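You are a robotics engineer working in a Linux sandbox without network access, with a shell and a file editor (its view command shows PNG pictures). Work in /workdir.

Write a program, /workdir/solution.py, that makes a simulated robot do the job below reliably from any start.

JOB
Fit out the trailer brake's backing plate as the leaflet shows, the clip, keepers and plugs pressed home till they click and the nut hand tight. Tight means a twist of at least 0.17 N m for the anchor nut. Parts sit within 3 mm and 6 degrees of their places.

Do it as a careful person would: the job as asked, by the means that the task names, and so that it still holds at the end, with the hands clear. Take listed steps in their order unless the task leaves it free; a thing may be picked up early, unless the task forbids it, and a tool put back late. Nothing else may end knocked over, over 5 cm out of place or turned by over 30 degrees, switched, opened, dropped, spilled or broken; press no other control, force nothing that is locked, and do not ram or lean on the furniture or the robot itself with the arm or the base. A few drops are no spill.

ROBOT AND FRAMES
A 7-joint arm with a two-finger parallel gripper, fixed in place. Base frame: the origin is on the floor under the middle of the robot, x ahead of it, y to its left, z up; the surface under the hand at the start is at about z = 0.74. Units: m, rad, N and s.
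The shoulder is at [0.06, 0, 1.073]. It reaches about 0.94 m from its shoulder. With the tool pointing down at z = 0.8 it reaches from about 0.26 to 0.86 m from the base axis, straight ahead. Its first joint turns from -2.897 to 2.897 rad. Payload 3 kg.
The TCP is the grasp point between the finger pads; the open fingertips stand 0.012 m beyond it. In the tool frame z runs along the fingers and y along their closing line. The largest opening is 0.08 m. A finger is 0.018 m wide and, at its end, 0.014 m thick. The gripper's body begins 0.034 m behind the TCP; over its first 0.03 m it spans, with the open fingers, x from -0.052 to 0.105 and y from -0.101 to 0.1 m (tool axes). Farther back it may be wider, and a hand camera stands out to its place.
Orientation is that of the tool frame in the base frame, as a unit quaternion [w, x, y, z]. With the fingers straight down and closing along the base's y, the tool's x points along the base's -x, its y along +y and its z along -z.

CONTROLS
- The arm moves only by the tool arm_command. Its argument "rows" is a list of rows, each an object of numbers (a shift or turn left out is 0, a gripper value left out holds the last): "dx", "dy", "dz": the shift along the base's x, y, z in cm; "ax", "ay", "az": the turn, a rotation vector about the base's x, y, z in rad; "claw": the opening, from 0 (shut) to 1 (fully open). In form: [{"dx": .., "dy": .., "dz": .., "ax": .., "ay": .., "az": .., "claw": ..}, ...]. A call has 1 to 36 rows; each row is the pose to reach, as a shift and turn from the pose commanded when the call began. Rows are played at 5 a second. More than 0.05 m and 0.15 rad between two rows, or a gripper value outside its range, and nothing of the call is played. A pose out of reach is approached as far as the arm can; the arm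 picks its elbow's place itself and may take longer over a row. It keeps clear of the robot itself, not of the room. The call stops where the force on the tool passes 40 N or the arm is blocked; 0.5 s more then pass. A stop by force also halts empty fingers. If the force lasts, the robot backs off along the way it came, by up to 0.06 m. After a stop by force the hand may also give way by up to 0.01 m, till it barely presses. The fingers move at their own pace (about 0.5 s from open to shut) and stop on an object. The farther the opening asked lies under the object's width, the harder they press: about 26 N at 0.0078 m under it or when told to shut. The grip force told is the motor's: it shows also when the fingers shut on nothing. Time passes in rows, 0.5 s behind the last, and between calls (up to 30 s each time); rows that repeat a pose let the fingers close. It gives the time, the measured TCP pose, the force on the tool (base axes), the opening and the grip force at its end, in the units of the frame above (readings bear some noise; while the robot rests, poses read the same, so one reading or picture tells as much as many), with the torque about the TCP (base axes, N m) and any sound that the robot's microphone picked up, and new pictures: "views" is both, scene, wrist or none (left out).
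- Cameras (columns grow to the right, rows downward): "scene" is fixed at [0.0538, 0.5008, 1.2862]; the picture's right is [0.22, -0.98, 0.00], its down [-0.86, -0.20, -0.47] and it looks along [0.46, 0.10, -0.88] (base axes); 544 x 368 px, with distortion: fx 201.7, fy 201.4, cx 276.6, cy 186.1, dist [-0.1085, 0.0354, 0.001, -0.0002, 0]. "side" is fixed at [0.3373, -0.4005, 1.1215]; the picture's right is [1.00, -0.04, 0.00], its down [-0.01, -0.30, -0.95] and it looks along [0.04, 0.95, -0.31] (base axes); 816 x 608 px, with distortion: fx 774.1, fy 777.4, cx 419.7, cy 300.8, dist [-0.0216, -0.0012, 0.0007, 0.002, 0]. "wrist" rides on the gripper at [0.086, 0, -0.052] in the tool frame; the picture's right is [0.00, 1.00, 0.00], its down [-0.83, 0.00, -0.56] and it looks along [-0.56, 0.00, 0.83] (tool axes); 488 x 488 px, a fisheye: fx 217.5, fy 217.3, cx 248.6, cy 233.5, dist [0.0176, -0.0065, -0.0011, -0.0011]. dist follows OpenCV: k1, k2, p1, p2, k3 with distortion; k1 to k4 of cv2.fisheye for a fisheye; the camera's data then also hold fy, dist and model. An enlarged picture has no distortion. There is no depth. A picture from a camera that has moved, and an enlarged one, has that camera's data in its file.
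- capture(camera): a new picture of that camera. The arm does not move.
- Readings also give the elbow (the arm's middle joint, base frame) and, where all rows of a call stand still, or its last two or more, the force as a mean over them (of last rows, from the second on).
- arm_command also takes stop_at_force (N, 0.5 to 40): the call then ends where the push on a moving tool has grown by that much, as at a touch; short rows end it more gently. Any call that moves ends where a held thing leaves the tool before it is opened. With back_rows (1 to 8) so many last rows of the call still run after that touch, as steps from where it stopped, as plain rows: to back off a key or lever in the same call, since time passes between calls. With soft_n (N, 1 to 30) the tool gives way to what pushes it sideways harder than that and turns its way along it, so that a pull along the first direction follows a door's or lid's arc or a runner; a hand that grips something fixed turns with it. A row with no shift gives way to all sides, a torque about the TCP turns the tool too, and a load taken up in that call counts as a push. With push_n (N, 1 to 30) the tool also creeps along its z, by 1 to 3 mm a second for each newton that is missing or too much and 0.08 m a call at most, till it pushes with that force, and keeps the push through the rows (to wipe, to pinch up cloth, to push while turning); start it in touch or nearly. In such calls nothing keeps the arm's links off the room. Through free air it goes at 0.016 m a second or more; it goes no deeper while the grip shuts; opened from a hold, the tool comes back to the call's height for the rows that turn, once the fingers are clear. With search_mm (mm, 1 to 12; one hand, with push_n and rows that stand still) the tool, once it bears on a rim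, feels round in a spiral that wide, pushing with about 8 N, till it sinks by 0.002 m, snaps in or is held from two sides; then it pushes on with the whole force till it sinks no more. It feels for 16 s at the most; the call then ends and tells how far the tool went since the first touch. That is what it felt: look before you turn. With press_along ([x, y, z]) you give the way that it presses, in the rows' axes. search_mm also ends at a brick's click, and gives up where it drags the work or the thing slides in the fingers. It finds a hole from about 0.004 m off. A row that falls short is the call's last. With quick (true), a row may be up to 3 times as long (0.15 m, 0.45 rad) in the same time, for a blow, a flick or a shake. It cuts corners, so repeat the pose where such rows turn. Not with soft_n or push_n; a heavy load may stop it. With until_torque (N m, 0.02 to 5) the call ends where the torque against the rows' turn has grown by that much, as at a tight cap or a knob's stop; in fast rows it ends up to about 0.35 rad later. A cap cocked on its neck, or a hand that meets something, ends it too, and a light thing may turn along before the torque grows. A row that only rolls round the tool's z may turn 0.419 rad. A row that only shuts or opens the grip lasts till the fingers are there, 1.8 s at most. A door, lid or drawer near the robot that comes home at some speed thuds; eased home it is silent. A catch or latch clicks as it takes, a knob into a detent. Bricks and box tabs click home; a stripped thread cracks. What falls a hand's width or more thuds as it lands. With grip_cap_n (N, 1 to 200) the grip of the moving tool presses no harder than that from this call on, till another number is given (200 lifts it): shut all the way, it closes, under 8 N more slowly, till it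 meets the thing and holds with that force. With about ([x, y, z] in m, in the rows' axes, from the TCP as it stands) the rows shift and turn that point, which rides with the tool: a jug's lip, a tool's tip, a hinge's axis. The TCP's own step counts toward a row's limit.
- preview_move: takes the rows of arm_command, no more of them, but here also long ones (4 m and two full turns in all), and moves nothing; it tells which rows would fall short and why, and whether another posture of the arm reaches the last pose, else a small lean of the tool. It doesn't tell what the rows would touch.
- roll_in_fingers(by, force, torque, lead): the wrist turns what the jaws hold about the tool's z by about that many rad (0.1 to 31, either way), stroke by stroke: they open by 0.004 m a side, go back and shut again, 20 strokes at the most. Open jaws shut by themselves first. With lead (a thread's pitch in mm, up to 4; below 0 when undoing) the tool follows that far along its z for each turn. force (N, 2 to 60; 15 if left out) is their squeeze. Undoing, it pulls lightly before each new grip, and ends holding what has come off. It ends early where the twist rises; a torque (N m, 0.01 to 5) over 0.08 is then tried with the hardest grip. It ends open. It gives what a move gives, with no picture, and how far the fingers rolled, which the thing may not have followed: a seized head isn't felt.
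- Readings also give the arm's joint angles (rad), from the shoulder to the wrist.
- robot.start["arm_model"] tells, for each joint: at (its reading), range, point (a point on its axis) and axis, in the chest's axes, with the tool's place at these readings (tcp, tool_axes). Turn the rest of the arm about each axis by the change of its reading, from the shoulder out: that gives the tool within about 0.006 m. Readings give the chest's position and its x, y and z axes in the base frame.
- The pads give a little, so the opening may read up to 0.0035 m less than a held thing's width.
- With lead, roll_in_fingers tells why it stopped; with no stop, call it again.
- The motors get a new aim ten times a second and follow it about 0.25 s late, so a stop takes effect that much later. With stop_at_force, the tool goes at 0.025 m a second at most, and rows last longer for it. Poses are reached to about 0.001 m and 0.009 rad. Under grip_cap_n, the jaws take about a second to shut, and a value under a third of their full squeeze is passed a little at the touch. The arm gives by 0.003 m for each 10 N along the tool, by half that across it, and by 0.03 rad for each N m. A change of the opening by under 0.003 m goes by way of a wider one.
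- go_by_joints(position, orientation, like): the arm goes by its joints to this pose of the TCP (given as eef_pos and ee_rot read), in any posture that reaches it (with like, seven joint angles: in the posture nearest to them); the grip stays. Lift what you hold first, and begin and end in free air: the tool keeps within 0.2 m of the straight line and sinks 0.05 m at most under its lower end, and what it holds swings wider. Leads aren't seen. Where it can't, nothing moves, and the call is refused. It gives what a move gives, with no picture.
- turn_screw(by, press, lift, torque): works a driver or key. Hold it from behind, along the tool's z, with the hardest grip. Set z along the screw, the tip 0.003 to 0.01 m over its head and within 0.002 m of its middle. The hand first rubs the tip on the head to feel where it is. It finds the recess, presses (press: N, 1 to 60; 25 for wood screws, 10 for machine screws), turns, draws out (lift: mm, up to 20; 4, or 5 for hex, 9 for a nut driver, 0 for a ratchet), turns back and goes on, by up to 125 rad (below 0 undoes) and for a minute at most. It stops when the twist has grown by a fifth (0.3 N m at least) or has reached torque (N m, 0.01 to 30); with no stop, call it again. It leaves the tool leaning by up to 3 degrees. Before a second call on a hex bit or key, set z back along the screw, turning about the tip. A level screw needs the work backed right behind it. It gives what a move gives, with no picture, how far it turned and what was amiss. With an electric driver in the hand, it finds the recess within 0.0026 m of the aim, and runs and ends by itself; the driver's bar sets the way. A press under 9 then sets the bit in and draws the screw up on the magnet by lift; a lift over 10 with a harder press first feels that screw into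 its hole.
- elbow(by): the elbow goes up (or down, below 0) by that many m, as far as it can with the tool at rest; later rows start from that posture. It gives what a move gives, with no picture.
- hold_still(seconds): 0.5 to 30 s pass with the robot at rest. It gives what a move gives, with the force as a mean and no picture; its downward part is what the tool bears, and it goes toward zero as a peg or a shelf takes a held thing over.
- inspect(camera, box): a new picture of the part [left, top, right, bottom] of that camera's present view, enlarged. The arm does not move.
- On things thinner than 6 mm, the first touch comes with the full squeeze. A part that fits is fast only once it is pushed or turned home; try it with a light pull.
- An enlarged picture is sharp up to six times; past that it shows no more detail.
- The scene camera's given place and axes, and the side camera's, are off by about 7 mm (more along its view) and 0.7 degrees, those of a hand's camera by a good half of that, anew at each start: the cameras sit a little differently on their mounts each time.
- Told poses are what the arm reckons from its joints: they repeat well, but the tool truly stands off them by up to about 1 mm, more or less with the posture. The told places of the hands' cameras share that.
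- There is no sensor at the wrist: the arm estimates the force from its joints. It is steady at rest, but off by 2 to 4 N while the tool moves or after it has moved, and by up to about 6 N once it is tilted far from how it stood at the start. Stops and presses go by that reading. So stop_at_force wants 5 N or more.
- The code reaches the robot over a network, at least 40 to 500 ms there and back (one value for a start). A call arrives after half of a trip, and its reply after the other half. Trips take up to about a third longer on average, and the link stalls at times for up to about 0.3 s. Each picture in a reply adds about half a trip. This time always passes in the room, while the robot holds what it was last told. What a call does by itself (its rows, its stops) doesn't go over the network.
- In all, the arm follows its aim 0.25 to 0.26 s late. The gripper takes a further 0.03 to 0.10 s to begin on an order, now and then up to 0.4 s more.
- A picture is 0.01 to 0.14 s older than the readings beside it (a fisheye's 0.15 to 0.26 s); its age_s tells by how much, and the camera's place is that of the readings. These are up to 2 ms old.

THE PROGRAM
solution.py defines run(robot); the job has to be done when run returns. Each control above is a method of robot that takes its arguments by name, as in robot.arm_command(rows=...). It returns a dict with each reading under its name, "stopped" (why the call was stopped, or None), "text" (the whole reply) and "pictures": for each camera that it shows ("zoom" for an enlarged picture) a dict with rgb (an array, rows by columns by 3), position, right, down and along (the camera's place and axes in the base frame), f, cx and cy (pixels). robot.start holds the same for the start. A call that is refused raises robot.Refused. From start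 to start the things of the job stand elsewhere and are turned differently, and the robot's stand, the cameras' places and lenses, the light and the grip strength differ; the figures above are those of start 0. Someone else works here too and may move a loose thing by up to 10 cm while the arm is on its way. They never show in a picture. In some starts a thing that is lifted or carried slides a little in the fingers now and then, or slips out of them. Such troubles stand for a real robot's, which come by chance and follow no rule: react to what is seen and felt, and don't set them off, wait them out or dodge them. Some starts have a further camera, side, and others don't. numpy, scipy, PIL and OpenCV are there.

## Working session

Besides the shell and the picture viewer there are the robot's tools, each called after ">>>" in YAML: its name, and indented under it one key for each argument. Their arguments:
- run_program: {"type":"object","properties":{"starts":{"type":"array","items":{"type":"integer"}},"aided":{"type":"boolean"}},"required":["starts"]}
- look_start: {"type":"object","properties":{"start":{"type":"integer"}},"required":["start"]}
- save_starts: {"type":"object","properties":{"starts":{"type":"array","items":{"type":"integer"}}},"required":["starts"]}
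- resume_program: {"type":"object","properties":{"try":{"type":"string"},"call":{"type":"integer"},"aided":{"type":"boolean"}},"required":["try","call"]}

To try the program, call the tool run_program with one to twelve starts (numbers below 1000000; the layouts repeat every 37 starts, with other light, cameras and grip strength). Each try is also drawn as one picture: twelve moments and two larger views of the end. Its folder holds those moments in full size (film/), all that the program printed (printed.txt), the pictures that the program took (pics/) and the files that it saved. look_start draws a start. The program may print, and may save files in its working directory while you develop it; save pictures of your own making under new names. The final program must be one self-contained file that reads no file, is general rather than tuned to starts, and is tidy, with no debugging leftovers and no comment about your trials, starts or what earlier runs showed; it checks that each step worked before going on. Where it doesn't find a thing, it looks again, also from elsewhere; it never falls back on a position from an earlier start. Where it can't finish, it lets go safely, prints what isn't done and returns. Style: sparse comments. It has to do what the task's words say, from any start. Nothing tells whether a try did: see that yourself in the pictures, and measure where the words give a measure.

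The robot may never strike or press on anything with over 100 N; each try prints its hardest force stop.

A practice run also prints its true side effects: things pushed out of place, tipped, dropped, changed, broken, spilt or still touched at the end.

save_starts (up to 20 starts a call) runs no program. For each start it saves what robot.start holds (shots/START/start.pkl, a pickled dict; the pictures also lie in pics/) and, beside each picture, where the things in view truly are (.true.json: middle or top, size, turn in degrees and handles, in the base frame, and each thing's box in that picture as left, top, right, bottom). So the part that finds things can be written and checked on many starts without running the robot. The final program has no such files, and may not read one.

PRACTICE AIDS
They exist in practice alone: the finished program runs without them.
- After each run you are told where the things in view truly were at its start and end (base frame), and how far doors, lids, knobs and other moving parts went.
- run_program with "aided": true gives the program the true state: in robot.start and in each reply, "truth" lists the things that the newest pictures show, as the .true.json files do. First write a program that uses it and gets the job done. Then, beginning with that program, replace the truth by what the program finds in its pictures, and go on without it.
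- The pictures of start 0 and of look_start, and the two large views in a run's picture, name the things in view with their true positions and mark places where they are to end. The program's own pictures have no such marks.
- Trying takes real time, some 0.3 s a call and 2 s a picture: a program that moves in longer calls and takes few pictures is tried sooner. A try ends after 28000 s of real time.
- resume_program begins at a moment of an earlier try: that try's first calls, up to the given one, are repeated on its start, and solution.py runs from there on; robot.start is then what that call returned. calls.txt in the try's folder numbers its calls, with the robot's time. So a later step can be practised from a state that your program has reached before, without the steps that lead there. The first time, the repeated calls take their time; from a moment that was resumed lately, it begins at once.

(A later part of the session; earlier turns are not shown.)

```bash
cd /workdir && for s in 61 63 64 65 66 67 68 69 70 71 72; do echo "== $s"; grep roll_in runs/022_start$s/calls.log | cut -c1-330; done
```

```text
== 61
756 1488.50 roll_in_fingers {'by': 15, 'force': 15, 'lead': 1.3, 'torque': 0.32} [642.0 238.3 808.2] [2.5 0.4 -0.5] 0.0349 0.1 [0.57, 0.64, -0.19, 1.89, 0.18, 0.63, 0.72] ['mean force: [2.48, 0.05, -0.57]', 'fingers rolled: 14.992', 'strokes: 6']
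758 1549.00 roll_in_fingers {'by': 15, 'force': 15, 'lead': 1.3, 'torque': 0.32} [641.8 237.9 804.6] [2.0 -0.8 1.1] 0.0349 0.0 [0.35, 0.63, 0.04, 1.9, -0.06, 0.6, 0.19] ['mean force: [2.01, -0.67, 1.08]', 'fingers rolled: 14.992', 'strokes: 6']
760 1594.50 roll_in_fingers {'by': 25, 'force': 15, 'lead': 1.3, 'torque': 0.32} [641.8 238.1 803.3] [-0.1 -1.5 0.0] 0.0346 0.1 [0.48, 0.64, -0.1, 1.9, 0.11, 0.61, 0.96] ['mean force: [0.02, -1.5, -0.49]', 'fingers rolled: 7.54', 'strokes: 6', 'stopped: the twist at the wrist rose to the torque asked for']
== 63
442 807.20 roll_in_fingers {'by': 15, 'force': 15, 'lead': 1.3, 'torque': 0.32} [606.3 272.8 806.9] [-2.3 1.4 1.1] 0.0347 0.0 [0.45, 0.58, 0.01, 1.99, -0.04, 0.56, 0.25] ['mean force: [-2.33, 1.48, 1.08]', 'stops so far: 1, the hardest at 40 N', 'fingers rolled: 14.992', 'strokes: 6']
444 866.90 roll_in_fingers {'by': 15, 'force': 15, 'lead': 1.3, 'torque': 0.32} [606.0 272.2 802.3] [-2.8 0.6 0.4] 0.0347 0.0 [0.27, 0.6, 0.19, 1.98, -0.21, 0.56, -0.34] ['mean force: [-2.85, 0.65, 0.46]', 'stops so far: 1, the hardest at 40 N', 'fingers rolled: 14.992', 'strokes: 7']
446 916.90 roll_in_fingers {'by': 25, 'force': 15, 'lead': 1.3, 'torque': 0.32} [606.4 272.1 802.4] [-2.0 1.1 -0.4] 0.0345 0.1 [0.58, 0.6, -0.12, 1.97, 0.11, 0.58, 1.09] ['mean force: [-2.12, 1.25, -0.21]', 'stops so far: 1, the hardest at 40 N', 'fingers rolled: 10.961', 'strokes: 6', 'stopped: the twist at the wrist rose to th
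== 64
459 831.00 roll_in_fingers {'by': 15, 'force': 15, 'lead': 1.3, 'torque': 0.32} [606.0 344.2 806.6] [1.4 -0.2 -1.4] 0.0348 0.0 [0.59, 0.67, -0.02, 1.83, 0.03, 0.65, 0.46] ['mean force: [1.43, 0.47, -1.85]', 'fingers rolled: 14.992', 'strokes: 6']
461 890.50 roll_in_fingers {'by': 15, 'force': 15, 'lead': 1.3, 'torque': 0.32} [605.5 344.0 801.7] [0.7 1.6 -2.3] 0.0348 0.0 [0.4, 0.69, 0.17, 1.82, -0.19, 0.65, -0.09] ['mean force: [0.48, 1.57, -2.35]', 'fingers rolled: 14.992', 'strokes: 7']
463 960.00 roll_in_fingers {'by': 25, 'force': 15, 'lead': 1.3, 'torque': 0.32} [606.4 343.6 802.0] [-0.6 1.2 -0.7] 0.0348 0.0 [0.24, 0.72, 0.35, 1.81, -0.36, 0.68, -1.31] ['mean force: [0.04, 1.26, -0.64]', 'fingers rolled: 12.113', 'strokes: 9']
465 971.80 roll_in_fingers {'by': -2, 'force': 40, 'lead': -1.3, 'torque': 0.32} [606.0 344.5 801.6] [-0.8 1.4 -1.2] 0.0345 0.1 [0.23, 0.72, 0.35, 1.81, -0.37, 0.68, -1.34] ['mean force: [-0.81, 1.28, -1.18]', 'fingers rolled: -0.017', 'strokes: 2', 'stopped: the twist at the wrist rose to the torque asked for']
467 1039.30 roll_in_fingers {'by': 25, 'force': 25, 'lead': 1.3, 'torque': 0.32} [606.0 344.5 801.4] [-0.5 1.9 -1.2] 0.0345 0.1 [0.06, 0.78, 0.55, 1.79, -0.56, 0.74, -2.26] ['mean force: [-0.71, 1.55, -1.69]', 'fingers rolled: 6.126', 'strokes: 10', 'stopped: the twist at the wrist rose to the torque asked for']
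== 65
423 774.80 roll_in_fingers {'by': 15, 'force': 15, 'lead': 1.3, 'torque': 0.32} [570.3 309.2 804.2] [-0.2 0.6 0.4] 0.0347 0.2 [0.74, 0.58, -0.19, 2.02, 0.16, 0.57, 1.06] ['mean force: [-0.28, 0.58, 0.36]', 'fingers rolled: 14.992', 'strokes: 6']
425 833.90 roll_in_fingers {'by': 15, 'force': 15, 'lead': 1.3, 'torque': 0.32} [570.4 309.1 801.6] [-0.3 1.9 0.1] 0.0347 0.0 [0.62, 0.57, -0.07, 2.03, 0.02, 0.55, 0.46] ['mean force: [-0.42, 1.87, 0.14]', 'fingers rolled: 14.992', 'strokes: 6']
427 895.90 roll_in_fingers {'by': 25, 'force': 15, 'lead': 1.3, 'torque': 0.32} [571.1 309.7 800.5] [-0.2 0.2 -0.7] 0.0343 0.0 [1.01, 0.64, -0.46, 2.0, 0.46, 0.62, 2.07] ['mean force: [-0.27, 0.43, -0.54]', 'fingers rolled: 14.137', 'strokes: 7']
429 914.70 roll_in_fingers {'by': -2, 'force': 40, 'lead': -1.3, 'torque': 0.32} [570.0 308.7 800.9] [-1.7 2.1 -1.9] 0.0374 0.0 [0.63, 0.57, -0.09, 2.03, 0.07, 0.54, 0.33] ['mean force: [-1.84, 2.41, -1.85]', 'fingers rolled: -2.007', 'strokes: 3']
431 929.60 roll_in_fingers {'by': 25, 'force': 25, 'lead': 1.3, 'torque': 0.32} [570.7 309.6 800.2] [-0.5 1.9 -1.5] 0.0347 0.1 [0.97, 0.63, -0.42, 2.01, 0.41, 0.6, 1.91] ['mean force: [-0.67, 1.62, -1.34]', 'fingers rolled: 1.117', 'strokes: 3', 'stopped: the twist at the wrist rose to the torque asked for']
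== 66
588 1011.70 roll_in_fingers {'by': 15, 'force': 15, 'lead': 1.3, 'torque': 0.32} [606.3 415.3 805.9] [0.8 1.2 0.1] 0.0348 0.1 [0.51, 0.77, 0.16, 1.65, -0.16, 0.71, -0.73] ['mean force: [0.61, 1.17, 0.19]', 'stops so far: 2, the hardest at 40 N', 'fingers rolled: 14.992', 'strokes: 6']
590 1063.90 roll_in_fingers {'by': 15, 'force': 15, 'lead': 1.3, 'torque': 0.32} [605.8 415.8 801.2] [-0.1 -0.2 -0.4] 0.0348 0.0 [0.83, 0.79, -0.2, 1.64, 0.19, 0.72, 1.52] ['mean force: [0.03, -0.25, -0.03]', 'stops so far: 2, the hardest at 40 N', 'fingers rolled: 14.992', 'strokes: 6']
592 1125.30 roll_in_fingers {'by': 25, 'force': 15, 'lead': 1.3, 'torque': 0.32} [606.3 415.4 800.0] [0.7 0.0 -1.4] 0.0348 0.1 [0.26, 0.85, 0.45, 1.62, -0.48, 0.78, -1.37] ['mean force: [0.77, -0.02, -1.25]', 'stops so far: 2, the hardest at 40 N', 'fingers rolled: 7.871', 'strokes: 7', 'stopped: the twist at the wrist rose to t
== 67
406 824.00 roll_in_fingers {'by': 15, 'force': 15, 'lead': 1.3, 'torque': 0.32} [605.8 415.1 806.6] [-1.3 0.2 -0.1] 0.0347 0.1 [0.56, 0.76, 0.1, 1.66, -0.12, 0.7, -0.23] ['mean force: [-1.5, 0.29, -0.39]', 'fingers rolled: 14.992', 'strokes: 6']
408 873.50 roll_in_fingers {'by': 15, 'force': 15, 'lead': 1.3, 'torque': 0.32} [606.0 415.3 802.0] [-1.0 0.8 0.4] 0.0347 0.1 [0.89, 0.8, -0.27, 1.63, 0.27, 0.74, 1.97] ['mean force: [-1.08, 1.09, 0.39]', 'fingers rolled: 14.992', 'strokes: 6']
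410 946.00 roll_in_fingers {'by': 25, 'force': 15, 'lead': 1.3, 'torque': 0.32} [605.1 415.0 799.7] [-0.2 -0.8 0.5] 0.0346 0.1 [0.17, 0.88, 0.57, 1.62, -0.63, 0.8, -2.08] ['mean force: [-0.27, -0.85, 0.32]', 'fingers rolled: 10.804', 'strokes: 6', 'stopped: the twist at the wrist rose to the torque asked for']
== 68
478 1075.20 roll_in_fingers {'by': 15, 'force': 15, 'lead': 1.3, 'torque': 0.32} [393.7 556.9 805.9] [-1.1 -0.5 -2.2] 0.0348 0.1 [1.05, 0.68, -0.02, 1.81, 0.0, 0.65, 0.95] ['mean force: [-1.41, -0.53, -2.0]', 'fingers rolled: 14.992', 'strokes: 6']
480 1136.30 roll_in_fingers {'by': 15, 'force': 15, 'lead': 1.3, 'torque': 0.32} [393.7 556.9 801.4] [-0.9 0.3 -1.9] 0.0348 0.0 [0.84, 0.7, 0.2, 1.8, -0.23, 0.66, 0.38] ['mean force: [-1.02, 0.18, -1.99]', 'fingers rolled: 14.992', 'strokes: 6']
482 1200.40 roll_in_fingers {'by': 25, 'force': 15, 'lead': 1.3, 'torque': 0.32} [393.6 556.4 799.5] [-1.2 0.9 -1.7] 0.0345 0.0 [0.31, 0.92, 0.8, 1.76, -0.87, 0.85, -2.86] ['mean force: [-1.39, 0.8, -1.82]', 'fingers rolled: 8.919', 'strokes: 7', 'stopped: the twist at the wrist rose to the torque asked for']
== 69
474 936.10 roll_in_fingers {'by': 15, 'force': 15, 'lead': 1.3, 'torque': 0.32} [464.1 484.7 806.4] [-0.2 -1.9 -1.0] 0.0347 0.1 [0.73, 0.64, 0.15, 1.88, -0.17, 0.64, -0.14] ['mean force: [-0.09, -2.07, -1.11]', 'fingers rolled: 14.992', 'strokes: 6']
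476 987.40 roll_in_fingers {'by': 15, 'force': 15, 'lead': 1.3, 'torque': 0.32} [464.2 485.3 803.0] [1.3 -0.9 0.0] 0.0347 0.1 [1.09, 0.66, -0.22, 1.87, 0.21, 0.64, 2.05] ['mean force: [1.32, -0.91, 0.41]', 'fingers rolled: 14.992', 'strokes: 6']
478 1051.00 roll_in_fingers {'by': 25, 'force': 15, 'lead': 1.3, 'torque': 0.32} [463.9 484.4 802.1] [-0.5 -0.8 0.0] 0.0342 0.0 [0.74, 0.65, 0.14, 1.9, -0.15, 0.6, -0.03] ['mean force: [-0.78, -0.77, 0.02]', 'fingers rolled: 8.884', 'strokes: 8', 'stopped: the twist at the wrist rose to the torque asked for']
== 70
524 924.80 roll_in_fingers {'by': 15, 'force': 15, 'lead': 1.3, 'torque': 0.32} [394.1 556.3 806.5] [0.1 -0.2 -0.2] 0.0348 0.2 [0.7, 0.71, 0.35, 1.81, -0.37, 0.67, -0.22] ['mean force: [0.06, -0.22, -0.17]', 'fingers rolled: 14.992', 'strokes: 7']
526 975.50 roll_in_fingers {'by': 15, 'force': 15, 'lead': 1.3, 'torque': 0.32} [394.6 556.1 801.6] [-1.6 0.2 0.4] 0.0348 0.0 [1.14, 0.69, -0.12, 1.81, 0.11, 0.65, 1.93] ['mean force: [-1.68, -0.06, 0.35]', 'fingers rolled: 14.992', 'strokes: 6']
528 1048.50 roll_in_fingers {'by': 25, 'force': 15, 'lead': 1.3, 'torque': 0.32} [393.7 557.1 799.8] [-1.1 -1.2 -0.3] 0.0348 0.1 [1.17, 0.7, -0.15, 1.81, 0.16, 0.64, 2.08] ['mean force: [-0.62, -0.56, -0.55]', 'fingers rolled: 19.024', 'strokes: 6']
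530 1059.90 roll_in_fingers {'by': -2, 'force': 40, 'lead': -1.3, 'torque': 0.32} [394.0 555.8 799.9] [-1.0 -0.4 -0.7] 0.0386 0.0 [0.84, 0.7, 0.2, 1.81, -0.21, 0.64, 0.32] ['mean force: [-1.01, -0.36, -0.6]', 'fingers rolled: -2.007', 'strokes: 2']
532 1073.60 roll_in_fingers {'by': 25, 'force': 25, 'lead': 1.3, 'torque': 0.32} [394.2 556.0 799.5] [-1.2 0.5 -0.3] 0.0346 0.0 [1.11, 0.69, -0.08, 1.81, 0.08, 0.65, 1.6] ['mean force: [-1.22, 0.24, -0.16]', 'fingers rolled: 1.117', 'strokes: 3', 'stopped: the twist at the wrist rose to the torque asked for']
== 71
472 997.80 roll_in_fingers {'by': 15, 'force': 15, 'lead': 1.3, 'torque': 0.32} [606.1 344.3 805.7] [1.8 0.5 -1.4] 0.0347 0.1 [0.89, 0.71, -0.35, 1.81, 0.38, 0.69, 1.98] ['mean force: [1.25, -0.06, -1.38]', 'fingers rolled: 14.992', 'strokes: 6']
474 1056.80 roll_in_fingers {'by': 15, 'force': 15, 'lead': 1.3, 'torque': 0.32} [606.2 344.5 799.6] [0.3 -0.1 -0.6] 0.0348 0.0 [0.72, 0.69, -0.16, 1.81, 0.18, 0.66, 1.4] ['mean force: [0.51, 0.17, -0.7]', 'fingers rolled: 14.992', 'strokes: 6']
476 1121.30 roll_in_fingers {'by': 25, 'force': 15, 'lead': 1.3, 'torque': 0.32} [606.2 344.6 800.1] [0.7 -1.2 0.7] 0.0345 0.1 [0.82, 0.71, -0.27, 1.81, 0.29, 0.67, 2.03] ['mean force: [0.26, -1.0, 0.87]', 'fingers rolled: 16.406', 'strokes: 6']
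478 1140.00 roll_in_fingers {'by': -2, 'force': 40, 'lead': -1.3, 'torque': 0.32} [606.1 344.3 800.7] [1.4 -0.9 -1.0] 0.0344 0.0 [0.45, 0.69, 0.11, 1.82, -0.12, 0.65, 0.26] ['mean force: [1.36, -0.65, -1.32]', 'fingers rolled: -2.007', 'strokes: 3']
480 1155.50 roll_in_fingers {'by': 25, 'force': 25, 'lead': 1.3, 'torque': 0.32} [606.2 344.4 800.4] [-0.4 -1.0 0.4] 0.0347 0.1 [0.82, 0.71, -0.27, 1.81, 0.28, 0.67, 2.02] ['mean force: [0.06, -1.01, 0.35]', 'fingers rolled: 1.449', 'strokes: 3', 'stopped: the twist at the wrist rose to the torque asked for']
== 72
593 1092.00 roll_in_fingers {'by': 15, 'force': 15, 'lead': 1.3, 'torque': 0.32} [464.0 414.7 804.2] [1.7 0.8 2.0] 0.0347 0.1 [0.79, 0.53, 0.01, 2.1, -0.04, 0.52, 0.74] ['mean force: [1.77, 0.9, 2.2]', 'stops so far: 1, the hardest at 40 N', 'fingers rolled: 14.992', 'strokes: 6']
595 1150.80 roll_in_fingers {'by': 15, 'force': 15, 'lead': 1.3, 'torque': 0.32} [464.6 415.1 799.6] [0.7 2.5 0.5] 0.0348 0.1 [0.65, 0.54, 0.14, 2.1, -0.18, 0.5, 0.15] ['mean force: [0.72, 2.51, 0.38]', 'stops so far: 1, the hardest at 40 N', 'fingers rolled: 14.992', 'strokes: 7']
597 1194.90 roll_in_fingers {'by': 25, 'force': 15, 'lead': 1.3, 'torque': 0.32} [464.2 414.6 799.3] [2.6 1.5 1.6] 0.0348 0.1 [0.8, 0.54, 0.0, 2.1, -0.02, 0.5, 0.9] ['mean force: [2.17, 1.65, 1.38]', 'stops so far: 1, the hardest at 40 N', 'fingers rolled: 7.697', 'strokes: 6', 'stopped: the twist at the wrist rose to the torque
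```

```bash
cd /workdir; for s in 63 66 72; do grep -n "40 N\|passed" runs/022_start$s/calls.log | cut -c1-400; done
```

```text
251:251 438.50 arm_command {'rows': 2} [463.4 270.4 794.9] [-1.2 1.2 -1.1] 0.0298 0.1 [0.5, 0.38, 0.08, 2.43, -0.03, 0.34, -1.67] ['cmd', '[0.0 0.0 0.0]', 'err', '[-0.9 -0.5 -1.8]', 'stopped in row 1: the force on the tool passed its limit at 40 N (the readings are from after the stop); the commanded pose is now the measured one']
277:277 483.20 elbow {'by': 0.25} [604.1 131.2 840.9] [-1.5 0.9 0.2] 0.0298 0.1 [0.76, 0.46, -0.51, 2.17, 0.39, 0.59, 0.67] ['out of reach, approached as far as the arm can: row 1', 'stops so far: 1, the hardest at 40 N']
425:425 730.60 elbow {'by': 0.25} [751.5 -41.2 812.5] [-2.9 -1.5 -0.3] 0.0303 0.0 [0.32, 0.88, -0.29, 1.51, -0.61, 0.96, -1.05] ['out of reach, approached as far as the arm can: row 1', 'stops so far: 1, the hardest at 40 N']
442:442 807.20 roll_in_fingers {'by': 15, 'force': 15, 'lead': 1.3, 'torque': 0.32} [606.3 272.8 806.9] [-2.3 1.4 1.1] 0.0347 0.0 [0.45, 0.58, 0.01, 1.99, -0.04, 0.56, 0.25] ['mean force: [-2.33, 1.48, 1.08]', 'stops so far: 1, the hardest at 40 N', 'fingers rolled: 14.992', 'strokes: 6']
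444:444 866.90 roll_in_fingers {'by': 15, 'force': 15, 'lead': 1.3, 'torque': 0.32} [606.0 272.2 802.3] [-2.8 0.6 0.4] 0.0347 0.0 [0.27, 0.6, 0.19, 1.98, -0.21, 0.56, -0.34] ['mean force: [-2.85, 0.65, 0.46]', 'stops so far: 1, the hardest at 40 N', 'fingers rolled: 14.992', 'strokes: 7']
446:446 916.90 roll_in_fingers {'by': 25, 'force': 15, 'lead': 1.3, 'torque': 0.32} [606.4 272.1 802.4] [-2.0 1.1 -0.4] 0.0345 0.1 [0.58, 0.6, -0.12, 1.97, 0.11, 0.58, 1.09] ['mean force: [-2.12, 1.25, -0.21]', 'stops so far: 1, the hardest at 40 N', 'fingers rolled: 10.961', 'strokes: 6', 'stopped: the twist at the wrist rose to the torque asked for']
53:53 83.60 arm_command {'rows': 2} [483.0 373.3 774.0] [0.6 2.2 1.3] 0.0312 0.1 [0.77, 0.57, -0.04, 2.14, 0.05, 0.44, -0.36] ['cmd', '[0.0 0.0 0.0]', 'err', '[-0.2 -0.2 0.1]', 'stopped in row 2: the force on the tool passed its limit at 40 N (the readings are from after the stop); the commanded pose is now the measured one']
84:84 140.60 hold_still {'seconds': 1.0} [425.8 345.3 804.4] [-0.1 1.2 -0.3] 0.0 32.8 [0.81, 0.38, -0.05, 2.38, 0.03, 0.38, 0.66] ['mean force: [0.25, 1.21, -0.17]', 'stops so far: 1, the hardest at 40 N']
121:121 197.70 arm_command {'rows': 2} [491.9 300.9 781.7] [-0.9 1.0 0.1] 0.0298 0.1 [0.58, 0.48, 0.02, 2.28, -0.03, 0.38, -0.93] ['cmd', '[0.0 0.0 0.0]', 'err', '[-0.3 -0.4 -1.0]', 'stopped in row 1: the force on the tool passed its limit at 40 N (the readings are from after the stop); the commanded pose is now the measured one']
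205:205 343.30 elbow {'by': 0.25} [841.4 155.5 965.6] [0.2 0.5 -0.3] 0.0797 0.1 [0.48, 0.97, -0.44, 0.95, 0.12, 1.2, 1.24] ['out of reach, approached as far as the arm can: row 1', 'stops so far: 2, the hardest at 40 N']
409:409 690.80 hold_still {'seconds': 1.0} [653.7 213.0 798.0] [0.0 1.8 -0.2] 0.0 32.6 [0.39, 0.65, -0.05, 1.89, 0.05, 0.6, -1.6] ['mean force: [0.16, 1.8, 0.3]', 'stops so far: 2, the hardest at 40 N']
445:445 743.00 elbow {'by': 0.25} [752.2 104.1 810.2] [0.0 2.2 -1.1] 0.025 0.0 [0.6, 1.08, -0.39, 1.23, -0.5, 1.26, -0.97] ['out of reach, approached as far as the arm can: row 1', 'stops so far: 2, the hardest at 40 N']
588:588 1011.70 roll_in_fingers {'by': 15, 'force': 15, 'lead': 1.3, 'torque': 0.32} [606.3 415.3 805.9] [0.8 1.2 0.1] 0.0348 0.1 [0.51, 0.77, 0.16, 1.65, -0.16, 0.71, -0.73] ['mean force: [0.61, 1.17, 0.19]', 'stops so far: 2, the hardest at 40 N', 'fingers rolled: 14.992', 'strokes: 6']
590:590 1063.90 roll_in_fingers {'by': 15, 'force': 15, 'lead': 1.3, 'torque': 0.32} [605.8 415.8 801.2] [-0.1 -0.2 -0.4] 0.0348 0.0 [0.83, 0.79, -0.2, 1.64, 0.19, 0.72, 1.52] ['mean force: [0.03, -0.25, -0.03]', 'stops so far: 2, the hardest at 40 N', 'fingers rolled: 14.992', 'strokes: 6']
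592:592 1125.30 roll_in_fingers {'by': 25, 'force': 15, 'lead': 1.3, 'torque': 0.32} [606.3 415.4 800.0] [0.7 0.0 -1.4] 0.0348 0.1 [0.26, 0.85, 0.45, 1.62, -0.48, 0.78, -1.37] ['mean force: [0.77, -0.02, -1.25]', 'stops so far: 2, the hardest at 40 N', 'fingers rolled: 7.871', 'strokes: 7', 'stopped: the twist at the wrist rose to the torque asked for']
366:366 642.50 arm_command {'rows': 2} [323.1 412.3 795.7] [-0.2 0.3 1.3] 0.0326 0.0 [1.2, 0.39, -0.17, 2.41, 0.24, 0.36, 1.61] ['cmd', '[0.0 0.0 0.0]', 'err', '[0.1 -0.4 -0.3]', 'stopped in row 1: the force on the tool passed its limit at 40 N (the readings are from after the stop); the commanded pose is now the measured one']
413:413 718.80 elbow {'by': 0.25} [320.8 413.6 850.9] [0.3 0.0 -0.7] 0.0245 0.0 [0.44, 0.34, 0.62, 2.32, -0.7, 0.78, -0.66] ['out of reach, approached as far as the arm can: row 1', 'stops so far: 1, the hardest at 40 N']
444:444 782.50 elbow {'by': 0.25} [589.3 -85.8 800.9] [-0.1 1.6 1.9] 0.0245 0.1 [-0.66, 0.51, 0.41, 2.24, 1.06, 0.52, -2.33] ['out of reach, approached as far as the arm can: row 1', 'stops so far: 1, the hardest at 40 N']
559:559 984.70 elbow {'by': 0.25} [464.4 415.0 831.9] [2.6 -1.1 1.0] 0.0517 0.1 [0.35, 0.52, 0.44, 2.1, -0.42, 0.6, -1.44] ['out of reach, approached as far as the arm can: row 1', 'stops so far: 1, the hardest at 40 N']
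593:593 1092.00 roll_in_fingers {'by': 15, 'force': 15, 'lead': 1.3, 'torque': 0.32} [464.0 414.7 804.2] [1.7 0.8 2.0] 0.0347 0.1 [0.79, 0.53, 0.01, 2.1, -0.04, 0.52, 0.74] ['mean force: [1.77, 0.9, 2.2]', 'stops so far: 1, the hardest at 40 N', 'fingers rolled: 14.992', 'strokes: 6']
595:595 1150.80 roll_in_fingers {'by': 15, 'force': 15, 'lead': 1.3, 'torque': 0.32} [464.6 415.1 799.6] [0.7 2.5 0.5] 0.0348 0.1 [0.65, 0.54, 0.14, 2.1, -0.18, 0.5, 0.15] ['mean force: [0.72, 2.51, 0.38]', 'stops so far: 1, the hardest at 40 N', 'fingers rolled: 14.992', 'strokes: 7']
597:597 1194.90 roll_in_fingers {'by': 25, 'force': 15, 'lead': 1.3, 'torque': 0.32} [464.2 414.6 799.3] [2.6 1.5 1.6] 0.0348 0.1 [0.8, 0.54, 0.0, 2.1, -0.02, 0.5, 0.9] ['mean force: [2.17, 1.65, 1.38]', 'stops so far: 1, the hardest at 40 N', 'fingers rolled: 7.697', 'strokes: 6', 'stopped: the twist at the wrist rose to the torque asked for']
```

```bash
cd /workdir && sed -n 248,254p runs/022_start63/calls.log | cut -c1-420; echo; sed -n 50,56p runs/022_start66/calls.log | cut -c1-420; echo; sed -n 118,124p runs/022_start66/calls.log | cut -c1-420; echo; sed -n 363,369p runs/022_start72/calls.log | cut -c1-420
```

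```text
248 432.10 arm_command {'rows': 2} [464.2 270.1 835.4] [-0.9 2.5 0.6] 0.0208 28.1 [0.48, 0.27, 0.1, 2.44, 0.01, 0.44, -1.7] ['cmd', '[-0.6 -0.4 -0.3]', 'err', '[-0.1 -0.2 0.3]']
249 433.20 arm_command {'rows': 2} [464.3 269.8 834.4] [-0.7 2.0 0.7] 0.0208 28.0 [0.48, 0.27, 0.1, 2.44, 0.01, 0.44, -1.7] ['cmd', '[0.1 0.2 -0.3]', 'err', '[-0.0 -0.5 -0.7]']
250 437.40 arm_command {'rows': 18, 'stop_at_force': 7} [464.3 270.9 796.7] [-2.0 0.3 2.7] 0.0208 27.9 [0.5, 0.37, 0.08, 2.43, -0.02, 0.34, -1.67] ['cmd', '[0.0 0.5 -39.6]', 'err', '[-0.0 0.6 1.9]']
251 438.50 arm_command {'rows': 2} [463.4 270.4 794.9] [-1.2 1.2 -1.1] 0.0298 0.1 [0.5, 0.38, 0.08, 2.43, -0.03, 0.34, -1.67] ['cmd', '[0.0 0.0 0.0]', 'err', '[-0.9 -0.5 -1.8]', 'stopped in row 1: the force on the tool passed its limit at 40 N (the readings are from after the stop); the commanded pose is now the measured one']
252 439.60 arm_command {'rows': 2} [463.6 270.5 795.1] [-1.2 0.8 -0.9] 0.0298 0.2 [0.5, 0.38, 0.08, 2.43, -0.03, 0.34, -1.67] ['cmd', '[0.0 0.0 0.0]', 'err', '[0.2 0.1 0.2]']
253 441.70 arm_command {'rows': 7} [463.6 270.8 840.3] [-1.5 1.4 -1.0] 0.0298 0.1 [0.48, 0.25, 0.1, 2.44, -0.01, 0.44, -1.68] ['cmd', '[-0.1 -0.1 45.0]', 'err', '[0.1 0.4 0.2]']
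254 441.70 inspect {'camera': 'wrist'}

50 77.00 arm_command {'rows': 2} [482.2 373.3 800.8] [0.7 1.2 -1.9] 0.0194 42.6 [0.75, 0.5, -0.02, 2.15, 0.03, 0.48, -0.34] ['cmd', '[-0.7 0.5 0.3]', 'err', '[-0.5 0.1 0.2]']
51 78.00 arm_command {'rows': 2} [482.3 373.2 800.8] [0.3 1.1 -2.3] 0.0194 43.7 [0.75, 0.5, -0.02, 2.15, 0.03, 0.48, -0.34] ['cmd', '[0.5 -0.1 -0.2]', 'err', '[-0.4 0.0 0.2]']
52 82.80 arm_command {'rows': 21, 'stop_at_force': 7} [483.2 373.5 773.9] [-0.2 0.7 0.4] 0.0194 43.2 [0.76, 0.57, -0.04, 2.14, 0.06, 0.44, -0.37] ['cmd', '[0.4 -0.0 -28.3]', 'err', '[0.5 0.3 1.4]']
53 83.60 arm_command {'rows': 2} [483.0 373.3 774.0] [0.6 2.2 1.3] 0.0312 0.1 [0.77, 0.57, -0.04, 2.14, 0.05, 0.44, -0.36] ['cmd', '[0.0 0.0 0.0]', 'err', '[-0.2 -0.2 0.1]', 'stopped in row 2: the force on the tool passed its limit at 40 N (the readings are from after the stop); the commanded pose is now the measured one']
54 84.80 arm_command {'rows': 2} [483.2 373.4 773.8] [0.3 1.4 0.2] 0.0262 0.1 [0.77, 0.57, -0.04, 2.14, 0.05, 0.44, -0.36] ['cmd', '[0.0 0.0 0.0]', 'err', '[0.2 0.1 -0.2]']
55 86.80 arm_command {'rows': 7} [483.6 374.0 818.8] [1.4 1.1 -0.3] 0.0262 0.0 [0.77, 0.46, -0.04, 2.16, 0.04, 0.52, -0.35] ['cmd', '[0.1 -0.0 45.0]', 'err', '[0.3 0.6 0.0]']
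56 86.80 inspect {'camera': 'wrist'}

118 189.80 capture {'camera': 'wrist'}
119 191.60 arm_command {'rows': 2} [492.4 301.0 829.2] [1.0 1.0 1.5] 0.0209 43.1 [0.58, 0.36, 0.03, 2.3, -0.02, 0.48, -0.95] ['cmd', '[0.1 0.3 -4.3]', 'err', '[-0.0 -0.1 0.3]']
120 196.70 arm_command {'rows': 23, 'stop_at_force': 7} [492.2 301.3 782.7] [-0.5 0.2 2.3] 0.0209 43.2 [0.58, 0.48, 0.03, 2.28, -0.03, 0.38, -0.94] ['cmd', '[-0.1 -0.1 -47.4]', 'err', '[-0.1 0.4 0.9]']
121 197.70 arm_command {'rows': 2} [491.9 300.9 781.7] [-0.9 1.0 0.1] 0.0298 0.1 [0.58, 0.48, 0.02, 2.28, -0.03, 0.38, -0.93] ['cmd', '[0.0 0.0 0.0]', 'err', '[-0.3 -0.4 -1.0]', 'stopped in row 1: the force on the tool passed its limit at 40 N (the readings are from after the stop); the commanded pose is now the measured one']
122 198.90 arm_command {'rows': 2} [492.1 300.9 781.8] [0.1 0.7 0.2] 0.03 0.2 [0.58, 0.48, 0.02, 2.28, -0.03, 0.38, -0.93] ['cmd', '[0.0 0.0 0.0]', 'err', '[0.2 0.0 0.1]']
123 200.90 arm_command {'rows': 7} [491.7 301.0 827.2] [0.5 0.8 -0.7] 0.03 0.0 [0.57, 0.37, 0.04, 2.31, -0.02, 0.47, -0.94] ['cmd', '[-0.0 0.0 45.0]', 'err', '[-0.4 0.1 0.4]']
124 200.90 inspect {'camera': 'wrist'}

363 636.30 arm_command {'rows': 2} [322.7 412.1 833.9] [0.8 -0.1 -1.0] 0.0207 28.8 [1.23, 0.28, -0.21, 2.44, 0.19, 0.43, 1.64] ['cmd', '[0.2 0.1 -0.4]', 'err', '[-0.0 -0.2 -0.8]']
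364 637.30 arm_command {'rows': 2} [322.1 412.6 835.2] [1.3 0.3 -0.8] 0.0207 29.0 [1.22, 0.28, -0.2, 2.44, 0.2, 0.43, 1.63] ['cmd', '[0.0 0.2 0.8]', 'err', '[-0.6 0.3 0.5]']
365 641.70 arm_command {'rows': 19, 'stop_at_force': 7} [323.0 412.7 796.0] [0.0 -0.2 3.3] 0.0207 29.3 [1.2, 0.39, -0.17, 2.42, 0.24, 0.35, 1.6] ['cmd', '[0.6 -0.3 -40.8]', 'err', '[0.3 0.4 1.6]']
366 642.50 arm_command {'rows': 2} [323.1 412.3 795.7] [-0.2 0.3 1.3] 0.0326 0.0 [1.2, 0.39, -0.17, 2.41, 0.24, 0.36, 1.61] ['cmd', '[0.0 0.0 0.0]', 'err', '[0.1 -0.4 -0.3]', 'stopped in row 1: the force on the tool passed its limit at 40 N (the readings are from after the stop); the commanded pose is now the measured one']
367 643.50 arm_command {'rows': 2} [323.1 412.4 795.6] [0.0 0.2 0.9] 0.0298 0.4 [1.2, 0.39, -0.17, 2.41, 0.24, 0.36, 1.61] ['cmd', '[0.0 0.0 0.0]', 'err', '[0.0 0.1 -0.1]']
368 645.50 arm_command {'rows': 7} [323.6 412.6 840.8] [2.2 0.9 -1.8] 0.0298 0.2 [1.23, 0.26, -0.22, 2.43, 0.17, 0.46, 1.66] ['cmd', '[0.2 0.2 45.0]', 'err', '[0.3 0.0 0.2]']
369 645.50 inspect {'camera': 'wrist'}
```

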